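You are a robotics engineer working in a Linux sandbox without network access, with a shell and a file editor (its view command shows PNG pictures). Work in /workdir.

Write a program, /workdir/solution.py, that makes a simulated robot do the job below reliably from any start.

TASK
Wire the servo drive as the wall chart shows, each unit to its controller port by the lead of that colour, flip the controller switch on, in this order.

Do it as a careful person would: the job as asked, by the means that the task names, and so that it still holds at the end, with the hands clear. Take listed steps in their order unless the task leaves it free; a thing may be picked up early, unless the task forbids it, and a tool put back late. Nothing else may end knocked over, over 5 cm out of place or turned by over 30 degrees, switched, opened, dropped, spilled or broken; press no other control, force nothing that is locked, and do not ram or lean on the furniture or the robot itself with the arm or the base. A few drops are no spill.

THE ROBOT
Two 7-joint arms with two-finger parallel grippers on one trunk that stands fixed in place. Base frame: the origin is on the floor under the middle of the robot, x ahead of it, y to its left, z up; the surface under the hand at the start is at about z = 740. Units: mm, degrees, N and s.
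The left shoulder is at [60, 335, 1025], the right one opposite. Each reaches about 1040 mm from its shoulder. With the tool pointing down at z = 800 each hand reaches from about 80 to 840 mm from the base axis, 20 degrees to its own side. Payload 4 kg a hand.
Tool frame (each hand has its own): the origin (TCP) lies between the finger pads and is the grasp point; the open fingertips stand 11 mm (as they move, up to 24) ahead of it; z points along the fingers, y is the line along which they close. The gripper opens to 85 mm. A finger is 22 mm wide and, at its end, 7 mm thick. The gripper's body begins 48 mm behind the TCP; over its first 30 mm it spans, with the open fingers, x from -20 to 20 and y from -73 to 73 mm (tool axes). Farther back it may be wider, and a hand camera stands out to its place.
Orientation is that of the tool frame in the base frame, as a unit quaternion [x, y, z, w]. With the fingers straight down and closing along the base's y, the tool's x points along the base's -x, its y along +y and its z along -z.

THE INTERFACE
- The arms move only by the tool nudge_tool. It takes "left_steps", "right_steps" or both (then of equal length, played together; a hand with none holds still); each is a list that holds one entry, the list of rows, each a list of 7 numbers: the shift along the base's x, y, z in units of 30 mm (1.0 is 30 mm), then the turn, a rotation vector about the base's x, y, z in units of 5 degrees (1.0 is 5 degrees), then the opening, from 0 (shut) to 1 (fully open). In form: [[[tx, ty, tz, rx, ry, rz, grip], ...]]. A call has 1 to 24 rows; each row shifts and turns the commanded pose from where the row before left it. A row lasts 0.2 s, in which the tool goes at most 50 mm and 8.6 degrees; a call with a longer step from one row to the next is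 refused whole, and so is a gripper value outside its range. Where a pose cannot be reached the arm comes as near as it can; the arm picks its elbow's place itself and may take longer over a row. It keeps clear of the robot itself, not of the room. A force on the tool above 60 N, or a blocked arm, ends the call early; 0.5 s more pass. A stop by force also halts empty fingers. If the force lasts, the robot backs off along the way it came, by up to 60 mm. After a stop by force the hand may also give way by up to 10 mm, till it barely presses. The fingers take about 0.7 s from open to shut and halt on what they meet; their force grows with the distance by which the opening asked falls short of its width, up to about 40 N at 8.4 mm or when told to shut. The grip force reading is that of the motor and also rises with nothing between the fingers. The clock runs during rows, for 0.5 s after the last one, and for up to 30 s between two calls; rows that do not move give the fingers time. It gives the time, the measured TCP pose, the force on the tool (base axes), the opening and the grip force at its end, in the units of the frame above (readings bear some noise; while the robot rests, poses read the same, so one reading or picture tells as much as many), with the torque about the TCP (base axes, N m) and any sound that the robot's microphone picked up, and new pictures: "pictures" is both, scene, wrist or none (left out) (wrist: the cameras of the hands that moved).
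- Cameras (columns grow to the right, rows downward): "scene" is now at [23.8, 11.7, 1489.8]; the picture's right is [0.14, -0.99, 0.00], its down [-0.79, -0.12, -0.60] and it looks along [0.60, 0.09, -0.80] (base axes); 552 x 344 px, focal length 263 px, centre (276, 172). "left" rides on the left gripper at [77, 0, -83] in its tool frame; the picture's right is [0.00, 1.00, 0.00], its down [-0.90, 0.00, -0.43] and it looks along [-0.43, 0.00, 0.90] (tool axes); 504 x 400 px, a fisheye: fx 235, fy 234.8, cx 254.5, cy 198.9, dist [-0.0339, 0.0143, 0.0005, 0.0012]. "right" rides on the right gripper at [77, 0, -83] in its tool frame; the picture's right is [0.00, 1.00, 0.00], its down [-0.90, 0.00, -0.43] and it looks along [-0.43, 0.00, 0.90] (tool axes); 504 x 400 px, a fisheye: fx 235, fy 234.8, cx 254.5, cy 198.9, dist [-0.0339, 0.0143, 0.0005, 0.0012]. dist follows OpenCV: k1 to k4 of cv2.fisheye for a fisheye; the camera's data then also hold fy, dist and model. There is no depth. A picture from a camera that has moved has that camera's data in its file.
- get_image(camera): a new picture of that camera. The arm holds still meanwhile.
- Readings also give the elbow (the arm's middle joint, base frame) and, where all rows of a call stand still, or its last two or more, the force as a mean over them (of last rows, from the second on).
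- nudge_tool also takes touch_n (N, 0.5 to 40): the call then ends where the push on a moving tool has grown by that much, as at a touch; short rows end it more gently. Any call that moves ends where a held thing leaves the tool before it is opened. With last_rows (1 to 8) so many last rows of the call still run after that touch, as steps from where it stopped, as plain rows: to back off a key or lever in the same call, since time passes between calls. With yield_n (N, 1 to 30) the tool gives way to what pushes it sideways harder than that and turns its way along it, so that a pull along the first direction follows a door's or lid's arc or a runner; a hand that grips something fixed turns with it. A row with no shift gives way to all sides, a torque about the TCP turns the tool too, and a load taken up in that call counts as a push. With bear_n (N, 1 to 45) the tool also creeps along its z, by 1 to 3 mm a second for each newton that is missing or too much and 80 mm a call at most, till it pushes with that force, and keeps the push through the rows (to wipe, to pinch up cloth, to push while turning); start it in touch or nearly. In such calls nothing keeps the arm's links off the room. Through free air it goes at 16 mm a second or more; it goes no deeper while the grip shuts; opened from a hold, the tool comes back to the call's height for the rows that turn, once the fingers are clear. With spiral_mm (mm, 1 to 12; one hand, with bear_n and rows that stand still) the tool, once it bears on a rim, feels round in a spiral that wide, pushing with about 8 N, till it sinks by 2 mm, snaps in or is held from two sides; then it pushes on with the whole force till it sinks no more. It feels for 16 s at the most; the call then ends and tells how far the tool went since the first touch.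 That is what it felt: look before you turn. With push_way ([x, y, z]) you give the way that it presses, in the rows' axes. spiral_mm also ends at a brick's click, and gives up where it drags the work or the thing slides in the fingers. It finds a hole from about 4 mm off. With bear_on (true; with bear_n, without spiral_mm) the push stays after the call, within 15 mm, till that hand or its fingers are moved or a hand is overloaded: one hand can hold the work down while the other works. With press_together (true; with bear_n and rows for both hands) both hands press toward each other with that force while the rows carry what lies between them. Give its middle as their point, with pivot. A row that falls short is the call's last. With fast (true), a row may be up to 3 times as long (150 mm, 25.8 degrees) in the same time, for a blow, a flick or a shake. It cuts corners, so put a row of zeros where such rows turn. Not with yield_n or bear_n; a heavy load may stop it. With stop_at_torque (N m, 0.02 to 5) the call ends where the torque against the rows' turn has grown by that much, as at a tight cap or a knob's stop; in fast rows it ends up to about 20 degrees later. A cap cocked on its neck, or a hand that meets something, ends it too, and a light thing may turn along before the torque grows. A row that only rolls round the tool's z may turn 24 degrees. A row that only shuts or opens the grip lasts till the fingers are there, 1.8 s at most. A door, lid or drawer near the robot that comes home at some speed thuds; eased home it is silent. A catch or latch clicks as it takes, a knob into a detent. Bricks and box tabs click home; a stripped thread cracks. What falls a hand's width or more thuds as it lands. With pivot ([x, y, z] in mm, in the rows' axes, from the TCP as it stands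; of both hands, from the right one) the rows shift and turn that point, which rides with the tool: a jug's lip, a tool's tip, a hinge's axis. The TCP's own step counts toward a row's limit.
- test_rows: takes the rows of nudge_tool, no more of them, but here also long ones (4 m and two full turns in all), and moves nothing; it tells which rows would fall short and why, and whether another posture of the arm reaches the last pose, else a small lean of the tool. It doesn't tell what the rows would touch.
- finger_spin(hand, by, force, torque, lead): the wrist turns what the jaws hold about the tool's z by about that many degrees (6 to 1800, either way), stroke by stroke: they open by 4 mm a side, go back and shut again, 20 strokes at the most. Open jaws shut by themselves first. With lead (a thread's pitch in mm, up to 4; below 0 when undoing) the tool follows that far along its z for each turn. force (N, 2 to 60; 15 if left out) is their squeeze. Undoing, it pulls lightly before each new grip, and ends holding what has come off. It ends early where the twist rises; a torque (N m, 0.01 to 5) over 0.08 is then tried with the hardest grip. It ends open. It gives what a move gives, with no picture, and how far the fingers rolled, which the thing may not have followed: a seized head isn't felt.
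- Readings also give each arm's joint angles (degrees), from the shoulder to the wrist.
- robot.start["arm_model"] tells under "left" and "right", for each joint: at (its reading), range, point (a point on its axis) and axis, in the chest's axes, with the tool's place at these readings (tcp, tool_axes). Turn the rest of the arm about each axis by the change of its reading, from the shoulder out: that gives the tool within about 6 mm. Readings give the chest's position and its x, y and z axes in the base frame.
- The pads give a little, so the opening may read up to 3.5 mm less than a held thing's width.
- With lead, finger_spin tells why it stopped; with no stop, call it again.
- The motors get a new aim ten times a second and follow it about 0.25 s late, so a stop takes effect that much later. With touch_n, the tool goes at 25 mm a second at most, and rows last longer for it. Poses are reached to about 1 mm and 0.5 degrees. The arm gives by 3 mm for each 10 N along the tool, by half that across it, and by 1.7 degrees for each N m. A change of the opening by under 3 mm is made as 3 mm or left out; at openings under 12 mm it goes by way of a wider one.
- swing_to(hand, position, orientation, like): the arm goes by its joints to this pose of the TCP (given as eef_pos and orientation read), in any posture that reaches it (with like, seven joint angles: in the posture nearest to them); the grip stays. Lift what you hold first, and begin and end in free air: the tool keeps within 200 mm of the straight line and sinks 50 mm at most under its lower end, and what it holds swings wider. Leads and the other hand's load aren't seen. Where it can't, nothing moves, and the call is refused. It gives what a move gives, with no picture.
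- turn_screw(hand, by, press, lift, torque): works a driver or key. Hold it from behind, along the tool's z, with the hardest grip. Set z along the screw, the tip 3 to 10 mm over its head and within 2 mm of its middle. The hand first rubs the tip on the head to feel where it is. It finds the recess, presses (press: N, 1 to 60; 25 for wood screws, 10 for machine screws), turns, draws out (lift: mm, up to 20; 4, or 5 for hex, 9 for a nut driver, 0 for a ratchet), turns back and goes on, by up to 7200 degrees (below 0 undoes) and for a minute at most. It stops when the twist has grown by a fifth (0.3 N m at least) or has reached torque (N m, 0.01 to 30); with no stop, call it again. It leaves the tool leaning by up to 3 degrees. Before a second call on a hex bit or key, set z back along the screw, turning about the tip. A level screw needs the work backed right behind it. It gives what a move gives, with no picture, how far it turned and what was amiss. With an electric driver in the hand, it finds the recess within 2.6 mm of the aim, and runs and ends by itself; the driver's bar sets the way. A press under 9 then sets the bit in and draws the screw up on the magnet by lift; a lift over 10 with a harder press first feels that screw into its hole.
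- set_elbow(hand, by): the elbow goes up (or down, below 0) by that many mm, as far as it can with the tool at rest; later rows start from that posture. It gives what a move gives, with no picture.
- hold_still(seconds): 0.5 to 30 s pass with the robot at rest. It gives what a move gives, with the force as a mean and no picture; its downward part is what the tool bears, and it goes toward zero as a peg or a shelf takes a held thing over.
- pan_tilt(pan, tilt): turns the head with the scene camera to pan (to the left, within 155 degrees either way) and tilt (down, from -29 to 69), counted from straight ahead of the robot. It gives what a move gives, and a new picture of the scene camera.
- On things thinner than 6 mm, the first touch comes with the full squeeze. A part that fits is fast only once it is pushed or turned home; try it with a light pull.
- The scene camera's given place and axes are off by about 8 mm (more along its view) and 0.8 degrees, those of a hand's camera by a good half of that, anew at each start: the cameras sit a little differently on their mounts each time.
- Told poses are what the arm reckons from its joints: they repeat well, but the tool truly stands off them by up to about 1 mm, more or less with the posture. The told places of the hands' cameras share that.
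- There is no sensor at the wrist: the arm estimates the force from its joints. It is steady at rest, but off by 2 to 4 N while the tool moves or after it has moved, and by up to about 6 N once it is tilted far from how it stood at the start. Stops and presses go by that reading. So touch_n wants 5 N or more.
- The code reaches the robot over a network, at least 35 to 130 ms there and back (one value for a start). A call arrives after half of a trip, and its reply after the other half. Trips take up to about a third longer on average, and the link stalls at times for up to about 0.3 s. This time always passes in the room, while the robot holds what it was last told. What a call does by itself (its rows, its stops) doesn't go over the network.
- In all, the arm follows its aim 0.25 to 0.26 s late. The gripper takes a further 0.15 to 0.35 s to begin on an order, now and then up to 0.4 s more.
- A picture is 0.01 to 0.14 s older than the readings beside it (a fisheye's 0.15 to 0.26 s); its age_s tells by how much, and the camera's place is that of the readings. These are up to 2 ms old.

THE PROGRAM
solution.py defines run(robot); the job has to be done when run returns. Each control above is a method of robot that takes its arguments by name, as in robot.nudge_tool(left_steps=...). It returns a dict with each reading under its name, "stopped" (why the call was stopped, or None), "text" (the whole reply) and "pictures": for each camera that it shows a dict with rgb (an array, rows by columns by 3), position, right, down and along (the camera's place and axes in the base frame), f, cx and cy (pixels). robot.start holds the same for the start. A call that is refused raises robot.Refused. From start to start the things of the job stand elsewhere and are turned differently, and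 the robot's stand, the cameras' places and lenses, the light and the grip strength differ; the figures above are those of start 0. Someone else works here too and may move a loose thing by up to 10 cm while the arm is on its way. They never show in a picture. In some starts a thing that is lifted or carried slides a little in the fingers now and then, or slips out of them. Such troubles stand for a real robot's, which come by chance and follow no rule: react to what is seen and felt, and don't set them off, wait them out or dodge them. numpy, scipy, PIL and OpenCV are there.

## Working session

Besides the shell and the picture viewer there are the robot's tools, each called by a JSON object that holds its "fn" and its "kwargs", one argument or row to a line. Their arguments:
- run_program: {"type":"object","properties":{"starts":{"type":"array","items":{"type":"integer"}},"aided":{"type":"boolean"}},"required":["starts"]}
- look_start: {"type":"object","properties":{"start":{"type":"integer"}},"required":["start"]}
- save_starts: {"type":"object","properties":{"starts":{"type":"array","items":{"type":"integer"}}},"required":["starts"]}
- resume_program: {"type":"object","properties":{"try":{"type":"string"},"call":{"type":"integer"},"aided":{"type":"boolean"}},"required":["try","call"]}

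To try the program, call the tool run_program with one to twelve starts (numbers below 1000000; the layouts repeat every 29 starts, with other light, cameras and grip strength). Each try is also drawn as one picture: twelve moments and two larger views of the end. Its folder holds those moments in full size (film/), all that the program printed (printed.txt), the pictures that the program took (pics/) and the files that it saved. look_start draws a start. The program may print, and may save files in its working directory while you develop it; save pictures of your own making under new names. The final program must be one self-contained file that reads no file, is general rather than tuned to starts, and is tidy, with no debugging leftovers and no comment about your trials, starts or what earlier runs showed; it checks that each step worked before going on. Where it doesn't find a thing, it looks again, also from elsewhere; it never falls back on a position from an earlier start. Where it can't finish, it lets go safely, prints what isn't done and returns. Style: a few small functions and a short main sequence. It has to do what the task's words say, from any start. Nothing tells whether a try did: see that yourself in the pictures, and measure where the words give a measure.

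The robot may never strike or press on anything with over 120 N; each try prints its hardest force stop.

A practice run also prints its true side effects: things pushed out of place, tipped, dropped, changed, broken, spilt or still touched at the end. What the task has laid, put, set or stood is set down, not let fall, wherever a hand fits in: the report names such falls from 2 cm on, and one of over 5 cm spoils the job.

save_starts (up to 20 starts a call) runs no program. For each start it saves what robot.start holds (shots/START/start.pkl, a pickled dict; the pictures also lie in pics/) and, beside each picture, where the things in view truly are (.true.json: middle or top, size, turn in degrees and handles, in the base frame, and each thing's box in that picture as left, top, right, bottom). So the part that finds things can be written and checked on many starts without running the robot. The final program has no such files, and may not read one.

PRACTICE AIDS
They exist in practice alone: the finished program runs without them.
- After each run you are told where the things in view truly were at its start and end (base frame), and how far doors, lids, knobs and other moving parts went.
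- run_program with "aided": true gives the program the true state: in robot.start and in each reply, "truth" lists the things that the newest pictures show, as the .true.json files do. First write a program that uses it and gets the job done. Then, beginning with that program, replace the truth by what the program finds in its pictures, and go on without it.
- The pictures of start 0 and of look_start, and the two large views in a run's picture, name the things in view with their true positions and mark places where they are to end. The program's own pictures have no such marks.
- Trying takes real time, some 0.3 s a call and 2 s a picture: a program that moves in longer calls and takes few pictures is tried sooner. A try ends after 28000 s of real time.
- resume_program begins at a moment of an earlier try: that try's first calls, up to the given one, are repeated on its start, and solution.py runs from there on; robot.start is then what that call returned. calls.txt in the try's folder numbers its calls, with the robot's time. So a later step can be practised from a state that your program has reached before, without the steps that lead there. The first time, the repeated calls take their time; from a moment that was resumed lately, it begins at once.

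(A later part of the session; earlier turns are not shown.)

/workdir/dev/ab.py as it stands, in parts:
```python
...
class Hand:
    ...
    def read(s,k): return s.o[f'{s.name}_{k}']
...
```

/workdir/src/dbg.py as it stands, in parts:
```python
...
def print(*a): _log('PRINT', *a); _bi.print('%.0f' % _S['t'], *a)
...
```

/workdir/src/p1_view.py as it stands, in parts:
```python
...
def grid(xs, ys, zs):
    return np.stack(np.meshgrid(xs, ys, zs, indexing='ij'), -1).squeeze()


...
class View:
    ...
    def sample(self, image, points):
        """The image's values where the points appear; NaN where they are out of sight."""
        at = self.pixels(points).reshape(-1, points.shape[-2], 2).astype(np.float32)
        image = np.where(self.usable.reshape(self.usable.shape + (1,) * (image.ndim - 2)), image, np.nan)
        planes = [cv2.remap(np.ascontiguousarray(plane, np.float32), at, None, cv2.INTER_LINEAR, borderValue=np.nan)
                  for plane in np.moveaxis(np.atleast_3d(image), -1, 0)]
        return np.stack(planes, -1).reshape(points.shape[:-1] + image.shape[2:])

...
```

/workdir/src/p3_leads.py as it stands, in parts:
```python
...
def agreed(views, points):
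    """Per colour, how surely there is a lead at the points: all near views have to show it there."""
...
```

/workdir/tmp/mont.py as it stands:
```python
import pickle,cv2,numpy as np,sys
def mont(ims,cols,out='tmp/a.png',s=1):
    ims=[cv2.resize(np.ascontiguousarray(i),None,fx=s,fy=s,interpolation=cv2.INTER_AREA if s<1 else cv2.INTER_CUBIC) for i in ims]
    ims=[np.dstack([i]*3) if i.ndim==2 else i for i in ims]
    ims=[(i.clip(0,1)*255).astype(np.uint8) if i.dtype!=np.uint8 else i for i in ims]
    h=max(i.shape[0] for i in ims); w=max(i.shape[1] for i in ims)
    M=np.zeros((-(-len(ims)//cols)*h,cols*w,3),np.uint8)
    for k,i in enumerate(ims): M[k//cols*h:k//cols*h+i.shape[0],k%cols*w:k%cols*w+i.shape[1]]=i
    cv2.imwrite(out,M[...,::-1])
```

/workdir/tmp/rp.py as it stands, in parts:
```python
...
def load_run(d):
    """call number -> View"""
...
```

```bash
cd /workdir && cat src/p5*.py src/p6*.py src/dbg.py
```

```text
# ---------------------------------------------------------------- handling

GRASP = np.array([-7.0, 0, 20])
SPOTS = [(0, 0), (0, 2.2), (0, -2.2), (0, 4.4), (0, -4.4), (0, 0), (2, 1.2), (-2, 1.2), (2, -1.2), (-2, -1.2), (0, 6.6), (0, -6.6)]


def holding(centre, offset, axes=np.eye(3)):
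    """The hand's pose for a plug at `centre` that is held at `offset` from its middle."""
    return centre + axes @ offset, axes @ tool()


def raised(pose, height):
    return pose[0] + height * Z, pose[1]


def clear_of_units(bench, pose):
    """Whether the gripper and its camera stay in front of the units, or above them."""
    corners = np.vstack([grid([-11, 11], [-23, 23], 24).reshape(-1, 3), grid([-22, 22], [-60, 60], -48).reshape(-1, 3),
                         grid([-62, 98], [-15, 15], -82).reshape(-1, 3)]) @ pose[1].T + pose[0]
    return bool(((corners[:, 0] < bench.face - 4) | (corners[:, 2] > TABLE + 125)).all())


def obstacles(scan, colour, pose, opening, own_radius):
    """How much of the room that the fingers pass on their way down is taken by leads."""
    reach = opening / 2 + 8
    body = grid(np.arange(-12, 12.1, 3), np.linspace(-reach, reach, 19), [23, 20]).reshape(-1, 3)
    points = (body @ pose[1].T + pose[0])[None] + Z * np.arange(0, 60, 3.0)[:, None, None]
    shares = agreed(scan.views, points)
    shares[:, abs(body[:, 1]) < own_radius, COLOURS.index(colour)] = 0
    return int((shares.max(2) > 0.6).any(0).sum())


def descend_and_grip(hand, pose, opening):
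    """Comes down on a pose from above and shuts the fingers."""
    hand.grip(opening)
    if hand.move(raised(pose, 90), raised(pose, 45)):
        hand.move(pose, step=5, touch_n=9)
    if np.linalg.norm(hand.place - pose[0]) > 3.5:
        raise Blocked('the fingers met something on their way down')
    hand.grip(0)


def let_go(hand):
    hand.grip(26)
    hand.shift([-10, 0, 55], rest=0)


def set_down(hand, pose):
    """Lowers what the hand holds to a pose, or till it rests on something, and lets go."""
    if hand.gap > 2:
        hand.move(raised(pose, 30), step=25, rest=0, touch_n=20)
        hand.move((np.r_[hand.place[:2], pose[0][2]], hand.axes), step=5, touch_n=8)
    let_go(hand)


def free_place(bench, scan, colour, near):
    """A place close to `near` where a plug can lie flat with room for the fingers."""
    x = np.clip(near[0], bench.face - 200, bench.face - 100 - PIN[colour])
    places = grid(x + np.arange(-40, 41, 10), near[1] + np.arange(-10, 31, 10), TABLE + WIDTH[colour] / 2).reshape(-1, 3)
    room = scan.room(colour, places[:, None] + X * np.arange(-30, 20 + PIN[colour], 10)[:, None]).min(1)
    return places[(np.minimum(room, 30) - 0.1 * np.linalg.norm(places[:, :2] - near[:2], axis=1)).argmax()]


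def plug_grasp(bench, scan, plug, leeway):
    """The offset from a plug and the opening with which the fingers meet nothing else."""
    offsets = [GRASP + [along, 0, up] for up in (0, 3.5) for along in (0, -4)]
    choices = [(max(obstacles(scan, plug.colour, pose, opening, 13), 3), offset, opening)
               for offset in offsets for opening in (30, 23) if clear_of_units(bench, pose := holding(plug.centre, offset, plug.axes))]
    if not choices or min(choice[0] for choice in choices) > leeway:
        raise Blocked(f'the {plug.colour} plug has no room round it')
    return min(choices, key=lambda choice: choice[0])[1:]


def take(bench, seen, stops, leeway):
    """Lifts a plug with a hand that can take it on through `stops`. Gives that hand and its offset from the plug."""
    def lift(plug, offset):
        place = np.array([min(plug.centre[0], bench.face - 40 - PIN[plug.colour]), plug.centre[1], TABLE + 88])
        return holding(place, offset, turn('z', plug.yaw))
    grasp, hands = holding(seen.centre, GRASP, seen.axes), bench.nearest(seen.centre[1] + stops[-1][1])
    route = [raised(grasp, 90), grasp, lift(seen, GRASP), *(holding(stop, GRASP) for stop in stops)]
    hand = next((hand for hand in hands if hand.reaches(*route)), None)
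    if hand is None:
        raise TooFar(f'no hand can carry the {seen.colour} plug all the way')
    scan = bench.inspect(hand, seen.centre)
    plug = next((plug for plug in scan.plugs(seen.colour) if np.linalg.norm(plug.centre - seen.centre) < 25), None)
    if plug is None:
        raise Trouble(f'the {seen.colour} plug is not where it was seen')
    if abs(plug.pitch) < 3.5 and plug.centre[2] < TABLE + 11:
        plug = plug._replace(centre=np.r_[plug.centre[:2], TABLE + WIDTH[plug.colour] / 2], pitch=0)
    offset, opening = plug_grasp(bench, scan, plug, leeway)
    descend_and_grip(hand, holding(plug.centre, offset, plug.axes), opening)
    if not -2 < hand.gap - WIDTH[plug.colour] < 3.5:
        hand.grip(opening)
        raise Blocked(f'the fingers did not close on the {plug.colour} plug alone')
    carry(bench, hand, plug, offset, [lift(plug, offset)])
    return hand, offset


def put_back(bench, hand, plug, offset):
    """Lays the held plug down a little way back toward where it lay."""
    hand.rise()
    here = hand.place - offset
    back = plug.centre - here
    place = free_place(bench, bench.scan, plug.colour, here + back * min(1, 70 / np.linalg.norm(back)))
    set_down(hand, holding(place, offset))


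def carry(bench, hand, plug, offset, poses):
    """Takes the held plug through some poses; if its cord is caught, lays it down instead."""
    if not hand.move(*poses, step=25, touch_n=14):
        put_back(bench, hand, plug, offset)
        raise Trouble(f'the {plug.colour} plug was held back or lost on the way')


def lay(bench, plug, near, leeway, via=()):
    """Lays a plug down near a place, pointing at the sockets."""
    place = free_place(bench, bench.scan, plug.colour, near)
    stops = [*via, place + 70 * Z]
    hand, offset = take(bench, plug, [*stops, place], leeway)
    carry(bench, hand, plug, offset, [holding(stop, offset) for stop in stops])
    set_down(hand, holding(place, offset))


def fish(bench, colour, way):
    """Draws a plug into the open by its cord, whose way begins at that plug, and turns it toward the sockets."""
    choices = []
    for k in range(1, 36):
        ahead = (way[k - 1] - way[k + 1]) * [1, 1, 0]
        pose = (np.r_[way[k, :2], max(way[k, 2] + 17, TABLE + 24.5)], tool((bearing(ahead) + 90) % 180 - 90, 0))
        seen = bench.scan.lookup(bench.scan.plan[..., COLOURS.index(colour)], way[k - 1:k + 2]).mean() > 0.5
        if seen and way[k, 0] > bench.face - BENCH_DEPTH + 15 and clear_of_units(bench, pose):
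            choices.append((obstacles(bench.scan, colour, pose, 17, 8) + 0.3 * k, pose, ahead / np.linalg.norm(ahead)))
    for _, (place, axes), ahead in sorted(choices, key=lambda choice: choice[0])[:6]:
        goal = place - 65 * ahead
        if goal[0] < bench.face - 290:
            goal = place + 65 * ahead
        goal = np.array([min(goal[0], bench.face - 110), goal[1], TABLE + 26])
        route = [(place + 8 * Z, axes), (goal + 15 * Z, turn('z', -np.clip(bearing(ahead), -60, 60)) @ axes)]
        for hand in bench.nearest(place[1]):
            if hand.reaches((place + 90 * Z, axes), (place, axes), *route):
                descend_and_grip(bench.use(hand), (place, axes), 17)
                hand.move(*route, step=10, touch_n=14)
                hand.move((np.r_[hand.place[:2], goal[2]], hand.axes), step=5, touch_n=8)
                return let_go(hand)
    raise Trouble(f'the {colour} cord cannot be taken')


def aim(hand, socket, colour):
    """The socket, set as far to the side as the hand's camera shows its hole to be from the fingers."""
    for _ in range(2):
        view = hand.look()
        hole = find_hole(view, socket, colour == 'blue')
        if hole is None:
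            break
        socket = np.array([socket[0], hole[1] - finger_offset(view, hand.place, hand.axes, hand.gap), socket[2]])
        if abs(socket[1] - hand.place[1]) < 1.5:
            break
        hand.shift((socket[1] - hand.place[1]) * Y)
    return socket


def push_home(hand, force):
    """Pushes straight on until the plug snaps in, then takes the push off. Tells whether it snapped."""
    for _ in range(14):
        if 'snap' in hand.heard or hand.force[0] < -force:
            break
        hand.shift(4 * X, step=2, rest=1)
    for _ in range(3):
        if hand.force[0] < -5:
            hand.shift(0.5 * hand.force[0] * X, step=6, rest=1)
    return 'snap' in hand.heard


def insert(hand, seated, pin):
    """Touches the socket at spot after spot, and pushes where the pin goes in. Tells whether the plug snapped home."""
    hand.heard, depths, pushes = '', [], 0
    for across, up in SPOTS:
        front = (seated + [-pin - 7, across, up], tool())
        hand.move(front, step=10, rest=1)
        hand.move(front, rest=1)
        hand.shift((pin + 13) * X, step=2, touch_n=10)
        depth = hand.place[0] - (seated[0] - pin)
        if depth > min(depths, default=-1.5) + 4 or 'snap' in hand.heard:
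            pushes += 1
            if push_home(hand, 46):
                return True
        depths.append(depth)
        hand.shift((front[0][0] - 3 - hand.place[0]) * X, step=8, rest=0)
        if pushes == 2 or hand.gap < 5:
            break
    return False


def plug_in(bench, plug, end, leeway):
    """Takes a plug from the bench and seats it in one of its two sockets."""
    colour, pin = plug.colour, PIN[plug.colour]
    approach = np.array([[-35 - pin, 0, 45], [-29 - pin, 0, 0], [-10, 0, 0]])
    hand, offset = take(bench, plug, bench.sockets[COLOURS.index(colour), end] + approach, leeway)
    socket = np.r_[hand.sockets[COLOURS.index(colour), end, :2], TABLE + SOCKET_HEIGHT]
    carry(bench, hand, plug, offset, [holding(socket + by, offset) for by in approach[:2]])
    if not insert(hand, aim(hand, socket, colour) - 15 * X + offset, pin):
        put_back(bench, hand, plug, offset)
        raise Trouble(f'the {colour} plug did not go in')
    bench.seats[colour][end] = hand, (hand.place - 2 * X, hand.axes)
    let_go(hand)


def still_seated(bench, hand, pose):
    """Grips a plug where it snapped in and presses on it. Tells whether it is there, and home."""
    for _ in range(6):
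        try:
            descend_and_grip(bench.use(hand), pose, 26)
        except Blocked:
            hand.grip(0)
        there, hand.heard = hand.gap > 12, ''
        if there:
            push_home(hand, 25)
        firm = hand.place[0] < pose[0][0] + 2.5
        let_go(hand)
        if firm or not there:
            return there
    return False


def find_knob(bench):
    """The middle of the controller's red switch knob, and the angle between its bar and x."""
    ports = bench.sockets[[COLOURS.index('red'), COLOURS.index('green')], 1].mean(0)
    hand = bench.use(bench.nearest(ports[1])[0])
    views = hand.look_from([(np.r_[ports[:2], TABLE] + [-25, hand.side * by, 215], tool(0, 25)) for by in (130, 60, -10, -80)])
    if len(views) > 1:
        points = grid(ports[0] + np.arange(2, 70.0), ports[1] + np.arange(-70, 70.0), TABLE + 116)
        knob = points[agreed(views, points)[..., COLOURS.index('red')] > 0.5]
        if len(knob) > 100:
            spread = np.cov(knob[:, :2].T)
            return knob.mean(0), abs(bearing([spread[0, 0] - spread[1, 1], 2 * spread[0, 1]])) / 2
    raise Trouble('the switch was not found')


def turn_knob(bench, knob, angle):
    """Grips the knob's bar from above and turns it clockwise to its stop."""
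    for tilt, hand in [(tilt, hand) for tilt in (0, 5, 10) for hand in bench.nearest(knob[1])]:
        poses = [(knob + turn('y', -tilt) @ [0, 0, 18] - 5 * Z, turn('y', -tilt) @ tool(yaw, 0)) for yaw in (-angle, -90)]
        if hand.reaches(raised(poses[0], 70), *poses, raised(poses[1], 70)):
            bench.use(hand).grip(30)
            if hand.move(raised(poses[0], 70), raised(poses[0], 35)) and hand.move(poses[0], step=5, touch_n=9):
                hand.grip(0)
                hand.move(poses[1], stop_at_torque=1.5)
                hand.grip(30)
            return hand.shift(65 * Z)
    raise Trouble('the switch is out of reach')


# ---------------------------------------------------------------- the job

def handle(bench, plug, step, *arguments):
    """Does a step with a plug. One that cannot be taken for it is brought to the middle, or fished out."""
    try:
        try:
            step(bench, plug, *arguments)
        except TooFar:
            lay(bench, plug, [bench.face - 170, 0], 20)
    except (Blocked, TooFar) as trouble:
        print(trouble)
        fish(bench, plug.colour, bench.scan.follow(plug))


def attempts(bench, count, step, colour):
    """Repeats a step, each time after a new look, until it tells that nothing is left to do."""
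    for attempt in range(count):
        try:
            if step(bench, colour, attempt):
                return
        except Trouble as trouble:
            print(trouble)
        bench.scan = None


def put_aside(bench, colour, attempt):
    """Moves a lead to the left, plug by plug, if the bows of the leads wired before it would come down on it."""
    earlier, plugs = COLOURS[:COLOURS.index(colour)], bench.loose_plugs(colour)
    edge = bench.sockets[:len(earlier), :, 1].max()
    if all(y > edge + 25 - 0.3 * max(bench.face - 100 - x, 0) for x, y, _ in (plug.centre for plug in plugs)) and attempt == 0:
        return True
    line = max([edge] + [plug.centre[1] for other in earlier for plug in bench.loose_plugs(other)]) + 40
    line = min(line, bench.sockets[..., 1].max() - 50)
    if all(plug.centre[1] > line - 20 for plug in plugs):
        return True
    right, left = plugs[0], plugs[-1]
    if len(plugs) == 2 and left.centre[1] < line + 55 or len(plugs) == 1 and side_of(bench, left) == 1:
        through = [np.array([bench.face - 170, bench.sockets[..., 1].max() + 100, TABLE + 85])]
        handle(bench, left, lay, left.centre * X + (line + 110) * Y, 14 + 6 * attempt, through if right.centre[1] < line - 200 else [])
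    else:
        handle(bench, right, lay, left.centre * X + line * Y, 14 + 6 * attempt)


def side_of(bench, plug):
    """0 for the right plug of a lead, 1 for the left: told by the way its cord bends."""
    bearings = np.unwrap([plug.yaw + 180, *bearing(np.diff(bench.scan.follow(plug), axis=0).T)], period=360)
    return int(bearings[-8:].mean() > 180)


def wire(bench, colour, attempt):
    """Seats the next plug of a lead: the one with which the lead neither crosses itself nor is dragged far."""
    seats, sockets = bench.seats[colour], bench.sockets[COLOURS.index(colour)]
    if all(seats):
        return True
    plugs = bench.loose_plugs(colour)
    if not plugs:
        if not any(seats):
            raise Trouble(f'the {colour} lead was not found')
        return fish(bench, colour, bench.scan.follow(Plug(colour, sockets[1 - seats.index(None)] - 15 * X, 0, 0))[::-1])
    if len(plugs) == 2:
        right, left = (plug.centre for plug in plugs)
        costs = [np.linalg.norm(sockets[0] - left) + 500 * (sockets[0, 1] > left[1] - 45),
                 np.linalg.norm(sockets[1] - right) + 500 * (sockets[1, 1] < right[1] + 45)]
        end = np.argsort(costs)[attempt % 3 // 2]
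    else:
        end = seats.index(None) if any(seats) else side_of(bench, plugs[0])
    handle(bench, plugs[end % len(plugs)], plug_in, end, 14 + 6 * attempt)


def check_seats(bench):
    """Presses on each plug once more, and forgets the seats of those that have come out."""
    for hand in bench.hands:
        for seats in bench.seats.values():
            for end, seat in enumerate(seats):
                if seat and seat[0] is hand and not still_seated(bench, *seat):
                    seats[end] = bench.scan = None


def switch_on(bench):
    for _ in range(4):
        knob, angle = find_knob(bench)
        if angle > 75:
            return
        turn_knob(bench, knob, angle)
    raise Trouble('the switch did not turn')


def do_job(bench):
    for hand in bench.hands:
        hand.unfold()
    bench.find_sockets()
    for colour in COLOURS[:0:-1]:
        attempts(bench, 6, put_aside, colour)
    for _ in range(2):
        for colour in COLOURS:
            attempts(bench, 7, wire, colour)
        check_seats(bench)
        if all(map(all, bench.seats.values())):
            return switch_on(bench)
    raise Trouble('not all leads could be wired')


def run(robot):
    bench = Bench(robot)
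    try:
        do_job(bench)
    except (Trouble, robot.Refused) as trouble:
        unwired = [colour for colour, seats in bench.seats.items() if not all(seats)]
        print(f'Not done: {trouble}. Leads not wired: {", ".join(unwired) or "none"}. The switch is not on.')
    for hand in bench.hands:
        hand.grip(30)
        hand.park()


# ================================================================ debug shim
import time as _time, functools as _ft, builtins as _bi
np.set_printoptions(precision=1, suppress=True, linewidth=220)
_LOG = open('log.txt', 'w'); _S = {'n': 0, 't': 0, 'depth': 0, 'truth': None}
def _log(*a): _bi.print('%4d %6.1f' % (_S['n'], _S['t']), ' ' * _S['depth'], *a, file=_LOG, flush=True)
def print(*a): _log('PRINT', *a); _bi.print('%.0f' % _S['t'], *a)
def _fmt(v):
    if isinstance(v, Plug): return f'{v.colour}{v.centre} yaw {v.yaw:.0f} pitch {v.pitch:.1f}'
    if isinstance(v, Hand): return v.name
    if isinstance(v, (Bench, Scan, View)): return ''
    if isinstance(v, np.ndarray) and v.size > 12: return 'way%s..%s' % (v[0], v[-1])
    if callable(v): return v.__name__
    if isinstance(v, np.ndarray): return str(v.ravel()) if v.size != 9 else 'yaw%.0f' % np.degrees(np.arctan2(-v[0, 1], v[1, 1]))
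    if isinstance(v, (list, tuple)): return '(' + ' '.join(filter(None, map(_fmt, v))) + ')'
    return '%.1f' % v if isinstance(v, float) else str(v)
def _wrap(owner, name, pre=True, args=True):
    f = getattr(owner, name) if owner else globals()[name]
    @_ft.wraps(f)
    def g(*a, **k):
        A = _fmt(a) if args else ''
        if pre: _log('>', name, A)
        _S['depth'] += 1
        try: r = f(*a, **k)
        except Trouble as e:
            _S['depth'] -= 1; _log('!', name, e); raise
        _S['depth'] -= 1
        if r is not None and not isinstance(r, Scan): _log('<', name, '' if pre else A, _fmt(r))
        return r
    setattr(owner, name, g) if owner else globals().__setitem__(name, g)
class _Robot:
    def __init__(s, r): s.r, s.start, s.Refused = r, r.start, r.Refused
    def __getattr__(s, name):
        def call(**k):
            _S['n'] += 1
            o = getattr(s.r, name)(**k); _S['t'] = o.get('t', _S['t']); _S['truth'] = o.get('truth', _S['truth'])
            if name == 'nudge_tool':
                h = 'left' if 'left_steps' in k else 'right'
                extra = [l[:140] for l in o['text'].split('\n') if l and not l.startswith(('t:', 'left_', 'right_', 'chest', 'head', 'left joints', 'right joints'))]
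                R = Rotation.from_quat(o[h + '_orientation']).as_matrix()
                _log('.', h[0], o[h + '_eef_pos'], 'lean %.1f' % np.degrees(np.arcsin(-R[2, 0])), 'F', o[h + '_wrist_force'], 'gap', o[h + '_finger_gap'], *extra)
            if name == 'test_rows' and 'every row' not in o['text']: _log('. test', o['text'][:150].replace('\n', ' '))
            return o
        return call
_fs = Bench.find_sockets
def _find_sockets(s):
    _fs(s)
    for h in s.hands: _log('MOUNT', h.name, h.mount.round(3).tolist(), 'SOCKETS', h.sockets[0, 0, [0, 2]], h.sockets[..., 1].ravel())
Bench.find_sockets = _find_sockets
for _n in ('lay', 'plug_in', 'fish', 'put_back', 'descend_and_grip', 'insert', 'turn_knob', 'check_seats'): _wrap(None, _n)
for _n in ('plug_grasp', 'find_knob', 'still_seated', 'aim', 'finger_offset', 'push_home', 'side_of'): _wrap(None, _n, pre=False)
_wrap(Bench, 'inspect')
_sv = Bench.survey
def _survey(s):
    if s.scan is None:
        n = _S['n']; _sv(s)
        _log('SURVEY', n, _S['n'], ' | '.join(c + ' ' + ' '.join('%.0f,%.0f,%.0f/%.0f' % (p.centre[0] - s.face, p.centre[1] - s.sockets[:2, 1, 1].mean(), p.centre[2] - TABLE, p.yaw) for p in s.loose_plugs(c)) for c in COLOURS if not all(s.seats[c])))
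    return s.scan
Bench.survey = _survey
_run = run
def run(robot):
    try: _run(_Robot(robot))
    except Exception:
        import traceback; _log(traceback.format_exc()); raise
```

```bash
cd /workdir && cat lg && ./lg 014_start101 | cut -c1-230
```

```text
#!/bin/sh
# lg RUN [from to]: log without motion lines
grep -v '^ *[0-9]* *[0-9.]* *\. [lr] ' runs/$1/log.txt | grep -v 'finger_offset\|\. test\|> inspect\|descend_and_grip\|PRINT' | awk -v a=${2:-0} -v b=${3:-99999} '$2>=a && $2<=b' | sed 's/  */ /g' | cut -c1-${W:-210}
 61 88.3 MOUNT left [-2.577, -1.09, -1.397, -0.01, -0.074, 0.453] SOCKETS [681.9 787.3] [-318. -69.6 -399.3 -109.5 -214.6 -29.5 50.5 170.6 9.4 305.6]
 61 88.3 MOUNT right [-0.78, -2.2, -0.941, -0.453, 0.174, 0.212] SOCKETS [682. 786.2] [-318.1 -68.7 -400.1 -108.6 -213.5 -28.7 51.2 174.3 11.2 308.3]
 97 123.8 SURVEY 61 97 green -124,-335,7/-21 -82,-234,7/-21 | red -71,-5,9/-13 -47,102,10/-13 | blue -133,155,9/1 -135,264,9/1 | black -110,-161,5/5 -123,-52,6/9 | yellow -142,365,9/-25 -95,464,10/-25
 97 123.8 > lay (black[ 558.9 -140.3 745.7] yaw 9 pitch -4.0 [558.9 325.8 0. ] 14 ([512. 405.6 825. ]))
 108 137.6 < plug_grasp (black[ 559. -141.7 748. ] yaw 10 pitch 0.0 14) ([-7. 0. 20.] 30)
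 154 217.0 SURVEY 118 154 green -174,-82,8/-72 -140,37,11/-87 | red -56,100,12/2 | blue -132,160,10/-16 -135,265,9/1 | black -118,414,9/2 | yellow -142,365,9/-24 -95,465,10/-25
 154 217.0 > plug_in (green[542.2 -51.9 751.3] yaw -87 pitch 1.0 1 14)
 164 227.4 < plug_grasp (green[542.2 -52. 749.6] yaw -86 pitch -8.7 14) ([-7. 0. 20.] 30)
 172 248.3 < aim (right [682. -68.7 786. ] green) [682. -70.1 786. ]
 172 248.3 > insert (right [660. -70.1 806. ] 10.0)
 179 258.7 < push_home (right 46) True
 179 258.7 < insert True
 216 292.2 SURVEY 181 216 green -175,-78,8/-64 | red -49,98,11/13 | blue -132,160,9/-16 -135,265,9/1 | black -118,413,9/4 | yellow -142,365,9/-25 -95,465,10/-25
 216 292.2 > plug_in (green[ 507.1 -166.4 747.8] yaw -64 pitch 0.6 0 20)
 227 303.8 < plug_grasp (green[ 507.2 -166.5 747.5] yaw -64 pitch 0.0 20) ([-7. 0. 20.] 30)
 235 329.0 < aim (right [ 682. -318.1 786. ] green) [ 682. -320.3 786. ]
 235 329.0 > insert (right [ 660. -320.3 806. ] 10.0)
 242 339.4 < push_home (right 46) True
 242 339.4 < insert True
 279 373.2 SURVEY 244 279 red -49,98,11/16 | blue -132,160,9/-15 -135,264,9/1 | black -151,-31,8/-69 -130,397,9/36 | yellow -142,366,10/-24 -95,465,9/-25
 279 373.2 < side_of (red[632.6 9.1 750.7] yaw 16 pitch -2.1) 0
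 279 373.2 > plug_in (red[632.6 9.1 750.7] yaw 16 pitch -2.1 0 14)
 290 386.0 ! plug_grasp the red plug has no room round it
 290 386.0 ! plug_in the red plug has no room round it
 290 386.0 > fish (red way[609.5 2.4 757.3]..[572.4 42.5 745. ])
 335 435.1 SURVEY 299 335 red -125,77,10/8 -47,104,10/-22 | blue -132,160,9/-15 -135,265,9/1 | black -145,-37,8/-60 -145,369,9/49 | yellow -153,333,10/-33 -95,465,9/-25
 335 435.1 > plug_in (red[556.5 -11.9 749.5] yaw 8 pitch -0.5 0 20)
 346 447.3 < plug_grasp (red[555.8 -11.1 747.5] yaw 8 pitch 0.0 20) ([-7. 0. 20.] 30)
 354 478.6 < aim (right [ 682. -400.1 786. ] red) [ 682. -401.9 786. ]
 354 478.6 > insert (right [ 660. -401.9 806. ] 10.0)
 360 487.6 < push_home (right 46) True
 360 487.6 < insert True
 397 521.7 SURVEY 362 397 red -106,38,13/69 | blue -132,159,9/-15 -135,264,8/1 | black -145,369,9/49 | yellow -153,333,9/-33 -95,465,9/-25
 397 521.7 > plug_in (red[576.3 -51. 752.7] yaw 69 pitch -7.0 1 26)
 408 533.8 < plug_grasp (red[577.4 -49.3 750.5] yaw 68 pitch -11.3 26) ([-7. 0. 20.] 30)
 416 553.8 < aim (right [ 682. -108.6 786. ] red) [ 682. -110.5 786. ]
 416 553.8 > insert (right [ 660. -110.5 806. ] 10.0)
 424 566.0 < push_home (right 46) True
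 424 566.0 < insert True
 461 599.5 SURVEY 426 461 blue -132,160,9/-15 -135,264,8/1 | black -144,-38,8/-61 | yellow -153,333,9/-33 -95,465,9/-25
 461 599.5 > plug_in (blue[549.8 70.9 749.1] yaw -15 pitch 0.1 0 14)
 472 612.5 < plug_grasp (blue[549.4 72.6 747.5] yaw -15 pitch 0.0 14) ([-7. 0. 20.] 30)
 478 639.1 < aim (right [ 682. -213.5 786. ] blue) [ 682. -215. 786.]
 478 639.1 > insert (right [ 660. -215. 806.] 13.0)
 485 649.9 < push_home (right 46) True
 485 649.9 < insert True
 522 684.0 SURVEY 487 522 blue -125,218,10/78 | black -145,-39,8/-61 -144,369,9/48 | yellow -153,333,9/-33 -95,465,9/-25
 522 684.0 > plug_in (blue[557. 129.7 750.4] yaw 78 pitch 1.2 1 20)
 532 693.6 < plug_grasp (blue[557.5 131.1 747.5] yaw 77 pitch 0.0 20) ([-7. 0. 20.] 30)
 538 716.4 < aim (left [681.9 -29.5 786. ] blue) [681.9 -30.1 786. ]
 538 716.4 > insert (left [659.9 -30.1 806. ] 13.0)
 547 730.0 < push_home (left 46) True
 547 730.0 < insert True
 584 762.4 SURVEY 549 584 black -144,-38,8/-60 -145,369,9/48 | yellow -153,333,10/-33 -95,465,10/-25
 584 762.4 > plug_in (black[ 537.6 -126.9 748.3] yaw -60 pitch -0.8 0 14)
 594 772.0 < plug_grasp (black[ 536.9 -126.4 748. ] yaw -60 pitch 0.0 14) ([-7. 0. 23.5] 30)
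 600 794.6 < aim (right [682. 51.2 786. ] black) [682. 49.8 786. ]
 600 794.6 > insert (right [660. 49.8 809.5] 30.0)
 609 809.0 < push_home (right 46) True
 609 809.0 < insert True
 646 842.0 SURVEY 611 646 black -144,368,9/45 | yellow -153,333,10/-33 -95,465,10/-25
 646 842.0 > plug_in (black[538.3 279.4 749.1] yaw 45 pitch -6.2 1 20)
 656 850.8 < plug_grasp (black[538. 280. 748.] yaw 46 pitch 0.0 20) ([-7. 0. 20.] 30)
 662 871.2 < aim (left [681.9 170.6 786. ] black) [681.9 170. 786. ]
 662 871.2 > insert (left [659.9 170. 806. ] 30.0)
 676 891.4 < push_home (left 46) True
 676 891.4 < insert True
 713 924.6 SURVEY 678 713 yellow -153,333,9/-33 -95,465,9/-25
 713 924.6 > plug_in (yellow[587.1 376.2 749.5] yaw -25 pitch -0.4 1 14)
 724 935.5 < plug_grasp (yellow[587. 376.1 748. ] yaw -25 pitch 0.0 14) ([-7. 0. 20.] 30)
 730 953.1 < aim (left [681.9 305.6 786. ] yellow) [681.9 304.7 786. ]
 730 953.1 > insert (left [659.9 304.7 806. ] 30.0)
 738 966.5 < push_home (left 46) True
 738 966.5 < insert True
 775 999.4 SURVEY 740 775 yellow -153,331,9/-26
 775 999.4 > plug_in (yellow[528.9 242.5 748.8] yaw -26 pitch -1.4 0 20)
 786 1010.1 < plug_grasp (yellow[528.2 242.1 748. ] yaw -27 pitch 0.0 20) ([-7. 0. 20.] 30)
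 792 1034.5 < aim (left [681.9 9.4 786. ] yellow) [681.9 9.8 786. ]
 792 1034.5 > insert (left [659.9 9.8 806. ] 30.0)
 800 1047.7 < push_home (left 46) True
 800 1047.7 < insert True
 802 1051.0 > check_seats ()
 810 1064.8 < push_home (left 25) False
 812 1067.9 < still_seated (left ([659.4 -30. 806.7] yaw-1)) True
 820 1082.2 < push_home (left 25) False
 822 1085.6 < still_seated (left ([661.4 170. 804.2] yaw-0)) True
 830 1099.7 < push_home (left 25) False
 832 1102.5 < still_seated (left ([656.9 10. 805.6] yaw-0)) True
 840 1117.4 < push_home (left 25) False
 842 1120.3 < still_seated (left ([658.8 304.9 806.2] yaw-0)) True
 852 1138.2 < push_home (right 25) False
 854 1141.1 < still_seated (right ([ 655.8 -320.3 805.8] yaw-0)) True
 862 1155.5 < push_home (right 25) False
 864 1158.6 < still_seated (right ([655.2 -70.1 805.2] yaw-0)) True
 872 1173.4 < push_home (right 25) False
 874 1176.3 < still_seated (right ([ 657.3 -402. 806.4] yaw0)) True
 882 1191.2 < push_home (right 25) False
 884 1194.0 < still_seated (right ([ 659.7 -109.8 806.8] yaw-0)) True
 892 1208.2 < push_home (right 25) False
 894 1211.0 < still_seated (right ([ 657.5 -214.8 805.9] yaw-0)) True
 902 1225.4 < push_home (right 25) False
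 904 1228.2 < still_seated (right ([656.4 50. 809.6] yaw0)) True
 916 1236.1 < find_knob () ([710.8 -88.6 856. ] 1.7)
 916 1236.1 > turn_knob ([710.8 -88.6 856. ] 1.7)
 924 1252.0 < turn_knob True
 936 1261.0 < find_knob () ([712.3 -87.9 856. ] 64.3)
 936 1261.0 > turn_knob ([712.3 -87.9 856. ] 64.3)
 943 1274.2 < turn_knob True
 955 1283.1 < find_knob () ([712.4 -87.9 856. ] 63.7)
 955 1283.1 > turn_knob ([712.4 -87.9 856. ] 63.7)
 962 1296.3 < turn_knob True
 974 1305.2 < find_knob () ([712.6 -88. 856. ] 65.8)
 974 1305.2 > turn_knob ([712.6 -88. 856. ] 65.8)
 981 1318.4 < turn_knob True
```

```bash
cd /workdir && cat tmp/rp.py && ls runs | tail -20 && ls runs/014_start101 && ls runs/014_start101/pics | tail -20
```

```text
import glob,json,re,pickle,sys,os,time
sys.path.insert(0,'tmp')
from mont import mont
exec(''.join(open(f).read() for f in sorted(glob.glob('src/p[1-6]*.py'))))
np.set_printoptions(precision=1,suppress=True,linewidth=200)
def load_run(d):
    """call number -> View"""
    M={m[0]:np.array(eval(m[1])) for m in re.findall(r'MOUNT (\w+) (\[.*?\])',open(d+'/log.txt').read())}
    calls=[int(l.split()[0]) for l in open(d+'/calls.txt') if 'get_image' in l]
    fs=sorted((f for f in glob.glob(d+'/pics/*.png') if not os.path.basename(f).startswith('000')),key=lambda f:int(os.path.basename(f).split('_')[0]))
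    def get(c):
        f=fs[calls.index(c)]; p=json.load(open(f[:-3]+'json')); p['rgb']=cv2.imread(f)[...,::-1]
        v=View(p,M.get(f.split('_')[-1][:-4],np.zeros(6))); v.file=f; return v
    return calls,get
def mosaic(views,x0,x1,y0,y1,z=744,step=1.0):
    P=grid(np.arange(x1,x0,-step),np.arange(y1,y0,-step),z)
    best=np.full(P.shape[:2],1e9); im=np.zeros(P.shape,np.float32)
    for v in views:
        s=v.sample(v.rgb,P); d=np.linalg.norm(P-v.origin,axis=-1); d[np.isnan(s[...,0])]=1e10
        s=s/np.nanmedian(s.reshape(-1,3),0)*170
        m=d<best; im[m]=s[m]; best[m]=d[m]
    return im.clip(0,255).astype(np.uint8)
RGB={'green':(0,255,0),'red':(255,0,90),'blue':(0,200,255),'black':(255,0,255),'yellow':(255,120,0)}
def draw(scan,ways=True,cols=COLOURS,step=1.0):
    lo,hi=scan.points[0,0,0],scan.points[-1,-1,0]
    im=np.ascontiguousarray(mosaic(scan.views,lo[0],hi[0],lo[1],hi[1],746,step))
    P=lambda p:(int(round((hi[1]-p[1])/step)),int(round((hi[0]-p[0])/step)))
    for c in cols:
        for p in scan.plugs(c):
            u=p.axes[:,0]; cv2.arrowedLine(im,P(p.centre-15*u),P(p.centre+28*u),RGB[c],1,cv2.LINE_AA,tipLength=.25)
        if ways and scan.plugs(c):
            for q in scan.follow(scan.plugs(c)[0]): cv2.circle(im,P(q),1,RGB[c],-1)
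    return im
def survey_of(calls,get,a,b,face):
    V=[get(c) for c in calls if a<c<=b]; ys=[v.origin[1] for v in V]
    return Scan(V,(face-440,min(ys)-30),(face-2,max(ys)+30))
009_start52
009_start54
010_start42
010_start47
010_start52
010_start54
011_start14
012_start29
012_start43
013_start0
014_start100
014_start101
014_start102
014_start103
014_start104
014_start105
015_start100
015_start101
015_start103
016_start100
calls.txt
film
film.png
log.txt
pics
printed.txt
solution.py
838_left.json
838_left.png
844_left.json
844_left.png
962_right.json
962_right.png
965_right.json
965_right.png
968_right.json
968_right.png
972_right.json
972_right.png
983_right.json
983_right.png
986_right.json
986_right.png
989_right.json
989_right.png
992_right.json
992_right.png
```

```bash
cd /workdir && cat tmp/mont.py; python3 - <<'E'
exec(open('tmp/rp.py').read())
calls,get=load_run('runs/014_start101')
print(calls[-20:])
V=[get(c) for c in calls[-20:-16]+calls[-16:-12]]
ims=[]
for v in V:
    P=grid(np.arange(760,660,-0.4),np.arange(-40,-140,-0.4),856)
    ims.append(np.nan_to_num(v.sample(v.rgb,P)).astype(np.uint8))
a=np.vstack([np.hstack(ims[:4]),np.hstack(ims[4:])])
b=np.hstack([V[5].rgb,V[6].rgb]).astype(np.uint8)[:,:1000]
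cv2.imwrite('tmp/a.png',np.vstack([a,b])[...,::-1])
E
grep -n "" runs/014_start101/log.txt | awk '$3>=1236 && $3<=1275' | cut -c1-200
```

```text
import pickle,cv2,numpy as np,sys
def mont(ims,cols,out='tmp/a.png',s=1):
    ims=[cv2.resize(np.ascontiguousarray(i),None,fx=s,fy=s,interpolation=cv2.INTER_AREA if s<1 else cv2.INTER_CUBIC) for i in ims]
    ims=[np.dstack([i]*3) if i.ndim==2 else i for i in ims]
    ims=[(i.clip(0,1)*255).astype(np.uint8) if i.dtype!=np.uint8 else i for i in ims]
    h=max(i.shape[0] for i in ims); w=max(i.shape[1] for i in ims)
    M=np.zeros((-(-len(ims)//cols)*h,cols*w,3),np.uint8)
    for k,i in enumerate(ims): M[k//cols*h:k//cols*h+i.shape[0],k%cols*w:k%cols*w+i.shape[1]]=i
    cv2.imwrite(out,M[...,::-1])
[780, 783, 786, 792, 907, 910, 913, 916, 927, 930, 933, 936, 946, 949, 952, 955, 965, 968, 971, 974]
658: 915 1236.1   . r [657.1, -8.8, 955.9] lean 25.0 F [0.6, 1.4, 1.5] gap 26.0
659: 916 1236.1  < find_knob () ([710.8 -88.6 856. ] 1.7)
660: 916 1236.1  > turn_knob ([710.8 -88.6 856. ] 1.7)
661: 918 1238.0   . r [657.1, -9.0, 956.0] lean 25.0 F [0.5, 1.4, 1.3] gap 29.9
662: 919 1240.4   . r [710.0, -88.5, 903.9] lean 0.2 F [0.0, 0.2, 1.1] gap 29.9
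663: 920 1242.8   . r [711.5, -88.6, 868.8] lean -0.2 F [0.9, 1.2, 1.7] gap 29.9
664: 921 1244.7   . r [710.7, -89.8, 868.7] lean -0.1 F [-1.2, -1.4, 1.2] gap 12.0
665: 922 1248.1   . r [714.7, -85.9, 868.7] lean -0.3 F [10.6, 2.7, 1.7] gap 12.0 heard: click
666: 923 1250.3   . r [714.7, -85.9, 868.8] lean -0.3 F [0.1, -0.8, 1.9] gap 29.6
667: 924 1252.0   . r [710.8, -87.4, 933.9] lean 0.2 F [-0.6, 0.0, 0.2] gap 29.6
668: 924 1252.0  < turn_knob  True
669: 926 1255.6   . r [657.0, -218.2, 955.5] lean 24.8 F [1.4, 0.6, 1.7] gap 29.6
670: 929 1257.3   . r [657.0, -148.4, 955.0] lean 24.8 F [0.2, 0.8, 2.3] gap 29.6
671: 932 1259.2   . r [657.5, -78.3, 955.6] lean 25.1 F [0.6, 0.3, 2.1] gap 29.6
672: 935 1261.0   . r [656.3, -8.7, 954.1] lean 25.0 F [0.6, 0.2, 2.5] gap 29.6
673: 936 1261.0  < find_knob () ([712.3 -87.9 856. ] 64.3)
674: 936 1261.0  > turn_knob ([712.3 -87.9 856. ] 64.3)
675: 938 1264.4   . r [712.1, -87.8, 903.6] lean -0.1 F [0.7, 0.7, 1.0] gap 29.6
676: 939 1266.8   . r [712.5, -88.3, 870.0] lean 0.1 F [-0.5, 0.1, 1.3] gap 29.6
677: 940 1268.6   . r [712.3, -85.5, 870.3] lean -0.1 F [1.4, 5.7, 2.3] gap 12.0 heard: click
678: 941 1270.5   . r [714.8, -84.7, 870.2] lean -0.2 F [6.9, 9.5, 1.0] gap 12.0 heard: click
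679: 942 1272.5   . r [714.8, -84.6, 870.2] lean -0.2 F [-0.5, 0.7, 1.4] gap 29.6
680: 943 1274.2   . r [712.3, -90.9, 933.9] lean 0.1 F [-1.1, 1.2, 0.8] gap 29.6
681: 943 1274.2  < turn_knob  True
```

View /workdir/tmp/a.png

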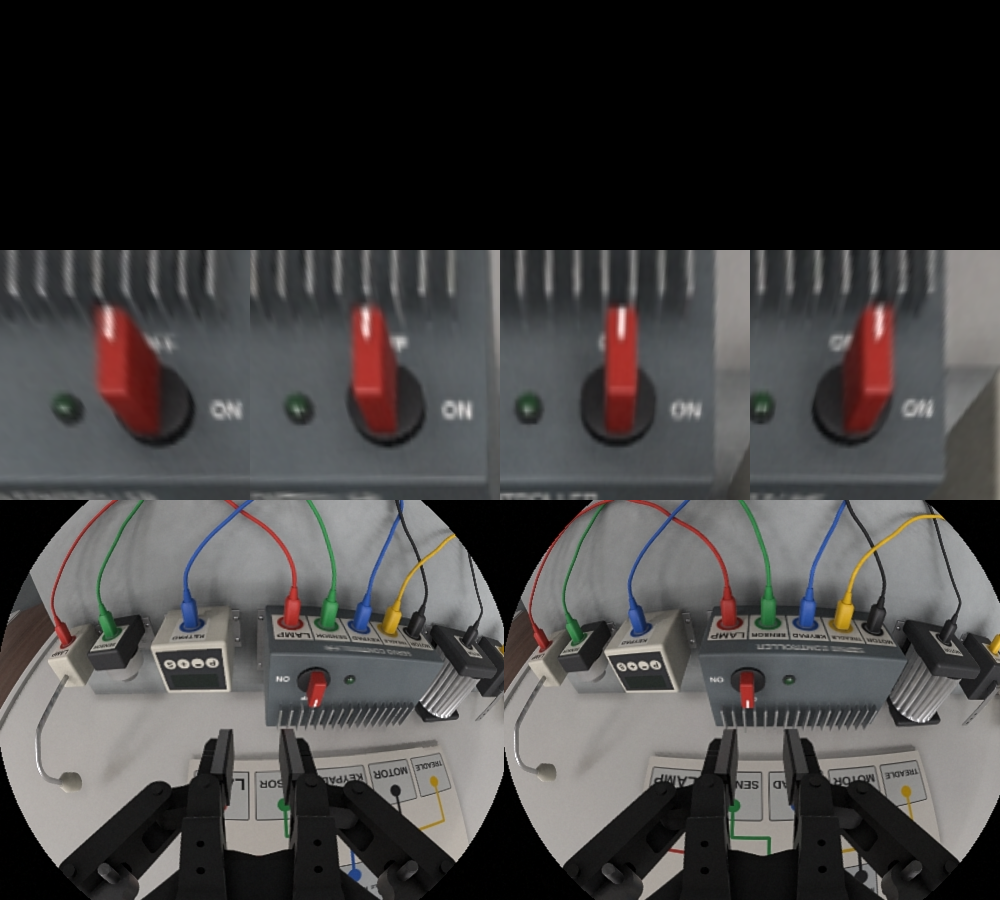

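```bash
cd /workdir && python3 - <<'E'
exec(open('tmp/rp.py').read())
calls,get=load_run('runs/014_start101')
V=[get(c) for c in calls[-12:-8]+calls[-4:]]
ims=[]
for v in V:
    P=grid(np.arange(760,660,-0.4),np.arange(-40,-140,-0.4),856)
    ims.append(np.nan_to_num(v.sample(v.rgb,P)).astype(np.uint8))
m=[]
for vs in (V[:4],V[4:]):
  for z in (856,858):
    P=grid(np.arange(760,660,-0.4),np.arange(-40,-140,-0.4),z)
    m.append(np.dstack([agreed(vs,P)[...,1]*255]*3).astype(np.uint8))
a=np.vstack([np.hstack(ims[:4]),np.hstack(ims[4:]),np.hstack(m)])
cv2.imwrite('tmp/a.png',a[...,::-1])
E
```

```text
(no output)
```

View /workdir/tmp/a.png

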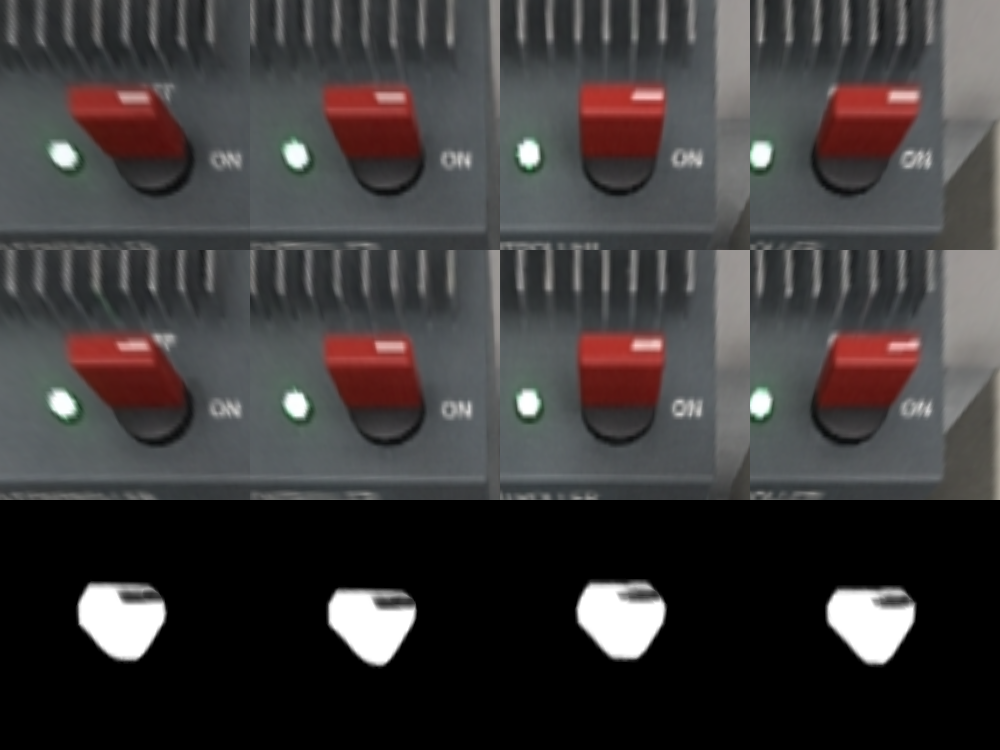

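```bash
cd /workdir && W=170 ./lg 014_start102 0 1150 | grep -v 'plug_grasp (\|< aim\|< insert True\|> insert\|push_home (.*) True'
```

```text
 88 133.0 MOUNT left [-3.53, -1.623, -10.141, 0.157, 0.303, -0.07] SOCKETS [681.7 785.1] [-171.1 79. -254.2 38.9 -65.7 118.8 198.9 319.3 159.1 454.1]
 88 133.0 MOUNT right [-1.832, 0.734, -15.707, -0.039, 0.48, -0.192] SOCKETS [682.1 786.3] [-171.1 79.6 -253.3 39.3 -66. 119.5 199.2 318.5 159.7 452.5]
 124 166.9 SURVEY 88 124 green -50,-309,7/26 -97,-210,7/25 | red -64,-5,8/-7 -50,104,8/-8 | blue -105,173,8/17 -137,279,7/17 | black -163,-40,5/-8 -148,69,7/-8 | yellow -
 124 166.9 > lay (black[533.7 127.5 746.6] yaw -8 pitch -2.0 [533.7 487.5 0. ] 14 ([512.1 554.1 825. ]))
 181 249.2 SURVEY 144 181 green -49,-309,7/26 -97,-210,7/25 | red -76,29,8/-44 -50,105,8/-21 | blue -103,177,8/-6 -137,279,7/9 | black -181,76,8/-65 -148,427,7/5 | yellow
 181 249.2 > lay (black[501.4 135.1 748.4] yaw -65 pitch -6.8 [534.2 378.3 0. ] 20)
 236 316.5 SURVEY 200 236 green -49,-310,7/25 -97,-210,7/25 | red -77,30,8/-25 -50,105,8/-22 | blue -104,177,7/-6 -137,279,7/8 | black -149,317,5/11 -148,421,6/6 | yellow
 236 316.5 > lay (red[632. 164.1 747.5] yaw -22 pitch 1.4 [632. 229. 0.] 14 ())
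 247 327.6 ! plug_grasp the red plug has no room round it
 247 327.6 ! lay the red plug has no room round it
 247 327.6 > fish (red way[609.7 172.9 747.1]..[554.9 110.9 745.5])
 292 374.0 SURVEY 256 292 green -49,-309,6/26 -97,-210,6/25 | red -79,31,8/-10 -109,140,7/-0 | blue -104,177,7/-7 -137,279,7/8 | black -148,318,5/12 -148,421,6/6 | yellow
 292 374.0 > lay (red[603.5 89.9 747.9] yaw -10 pitch 0.7 [573.2 119. 0. ] 20)
 348 435.6 SURVEY 312 348 green -49,-310,7/26 -97,-210,7/25 | red -107,60,8/3 -109,140,7/-1 | blue -103,177,8/-6 -137,279,7/8 | black -148,317,5/12 | yellow -86,376,7/-13
 348 435.6 > plug_in (green[ 585.3 -150.8 746.9] yaw 25 pitch 0.5 1 14)
 412 529.7 < insert False
 412 529.7 > put_back (right green[ 585.3 -150.8 746.9] yaw 25 pitch 0.5 [-7. 0. 20.])
 417 540.4 ! plug_in the green plug did not go in
 453 568.4 SURVEY 417 453 green -50,-289,7/-42 -78,-43,7/11 | red -107,60,8/3 -109,140,7/-1 | blue -103,177,7/-6 -137,280,7/8 | black -149,318,5/11 -148,421,6/7 | yellow 
 453 568.4 > plug_in (green[ 631.7 -230.3 747.1] yaw -42 pitch 1.4 0 20)
 518 641.7 SURVEY 483 518 green -76,-44,7/24 | red -107,60,8/3 -109,140,7/-0 | blue -104,177,8/-6 -137,279,7/8 | black -148,318,5/12 -148,421,6/7 | yellow -86,376,7/-13 -
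 518 641.7 > plug_in (green[605.7 14.9 746.9] yaw 24 pitch 0.6 1 26)
 579 708.6 SURVEY 544 579 red -107,60,8/3 -109,139,9/-0 | blue -104,176,9/-6 -137,279,7/8 | black -148,317,5/11 -148,420,5/6 | yellow -86,375,7/-13 -60,483,7/-14
 579 708.6 > plug_in (red[574.8 118.8 747.9] yaw 3 pitch 0.3 0 14)
 638 787.6 SURVEY 603 638 red -114,35,9/73 | blue -104,177,8/-6 -137,280,7/8 | black -149,318,5/11 -149,421,6/6 | yellow -86,377,8/-13 -61,483,9/-14
 638 787.6 > plug_in (red[567.7 94.1 748.5] yaw 73 pitch 2.1 1 20)
 698 855.3 SURVEY 663 698 blue -103,177,8/-6 -137,280,7/8 | black -148,318,6/11 -148,421,7/6 | yellow -86,376,8/-13 -61,483,9/-13
 698 855.3 > plug_in (blue[578.8 236.3 747.7] yaw -6 pitch 0.7 0 14)
 760 934.7 SURVEY 725 760 blue -132,215,10/79 | black -148,318,5/12 -149,421,6/6 | yellow -86,377,7/-13 -60,484,8/-14
 760 934.7 > plug_in (blue[549.8 273.5 749.5] yaw 79 pitch 1.4 1 20)
 822 1007.8 SURVEY 787 822 black -148,318,5/12 -149,421,6/6 | yellow -86,377,8/-13 -60,483,8/-14
 822 1007.8 > plug_in (black[534.3 376.8 745.4] yaw 12 pitch -0.3 0 14)
 885 1084.3 SURVEY 850 885 black -146,409,5/26 | yellow -86,376,6/-13 -60,483,7/-14
 885 1084.3 > plug_in (black[536.2 468.1 744.7] yaw 26 pitch -2.6 1 20)
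```

```bash
cd /workdir && for r in 100 102 103 104; do echo == $r; grep -n "insert  False\|insert False" runs/014_start$r/log.txt; done
```

```text
== 100
841:1062 1136.7   < insert  False
971:1202 1278.2   < insert  False
1257:1539 1624.5   < insert  False
2116:2555 2693.5   < insert  False
== 102
245: 412  529.7   < insert  False
== 103
== 104
987:1281 1358.8   < insert  False
```

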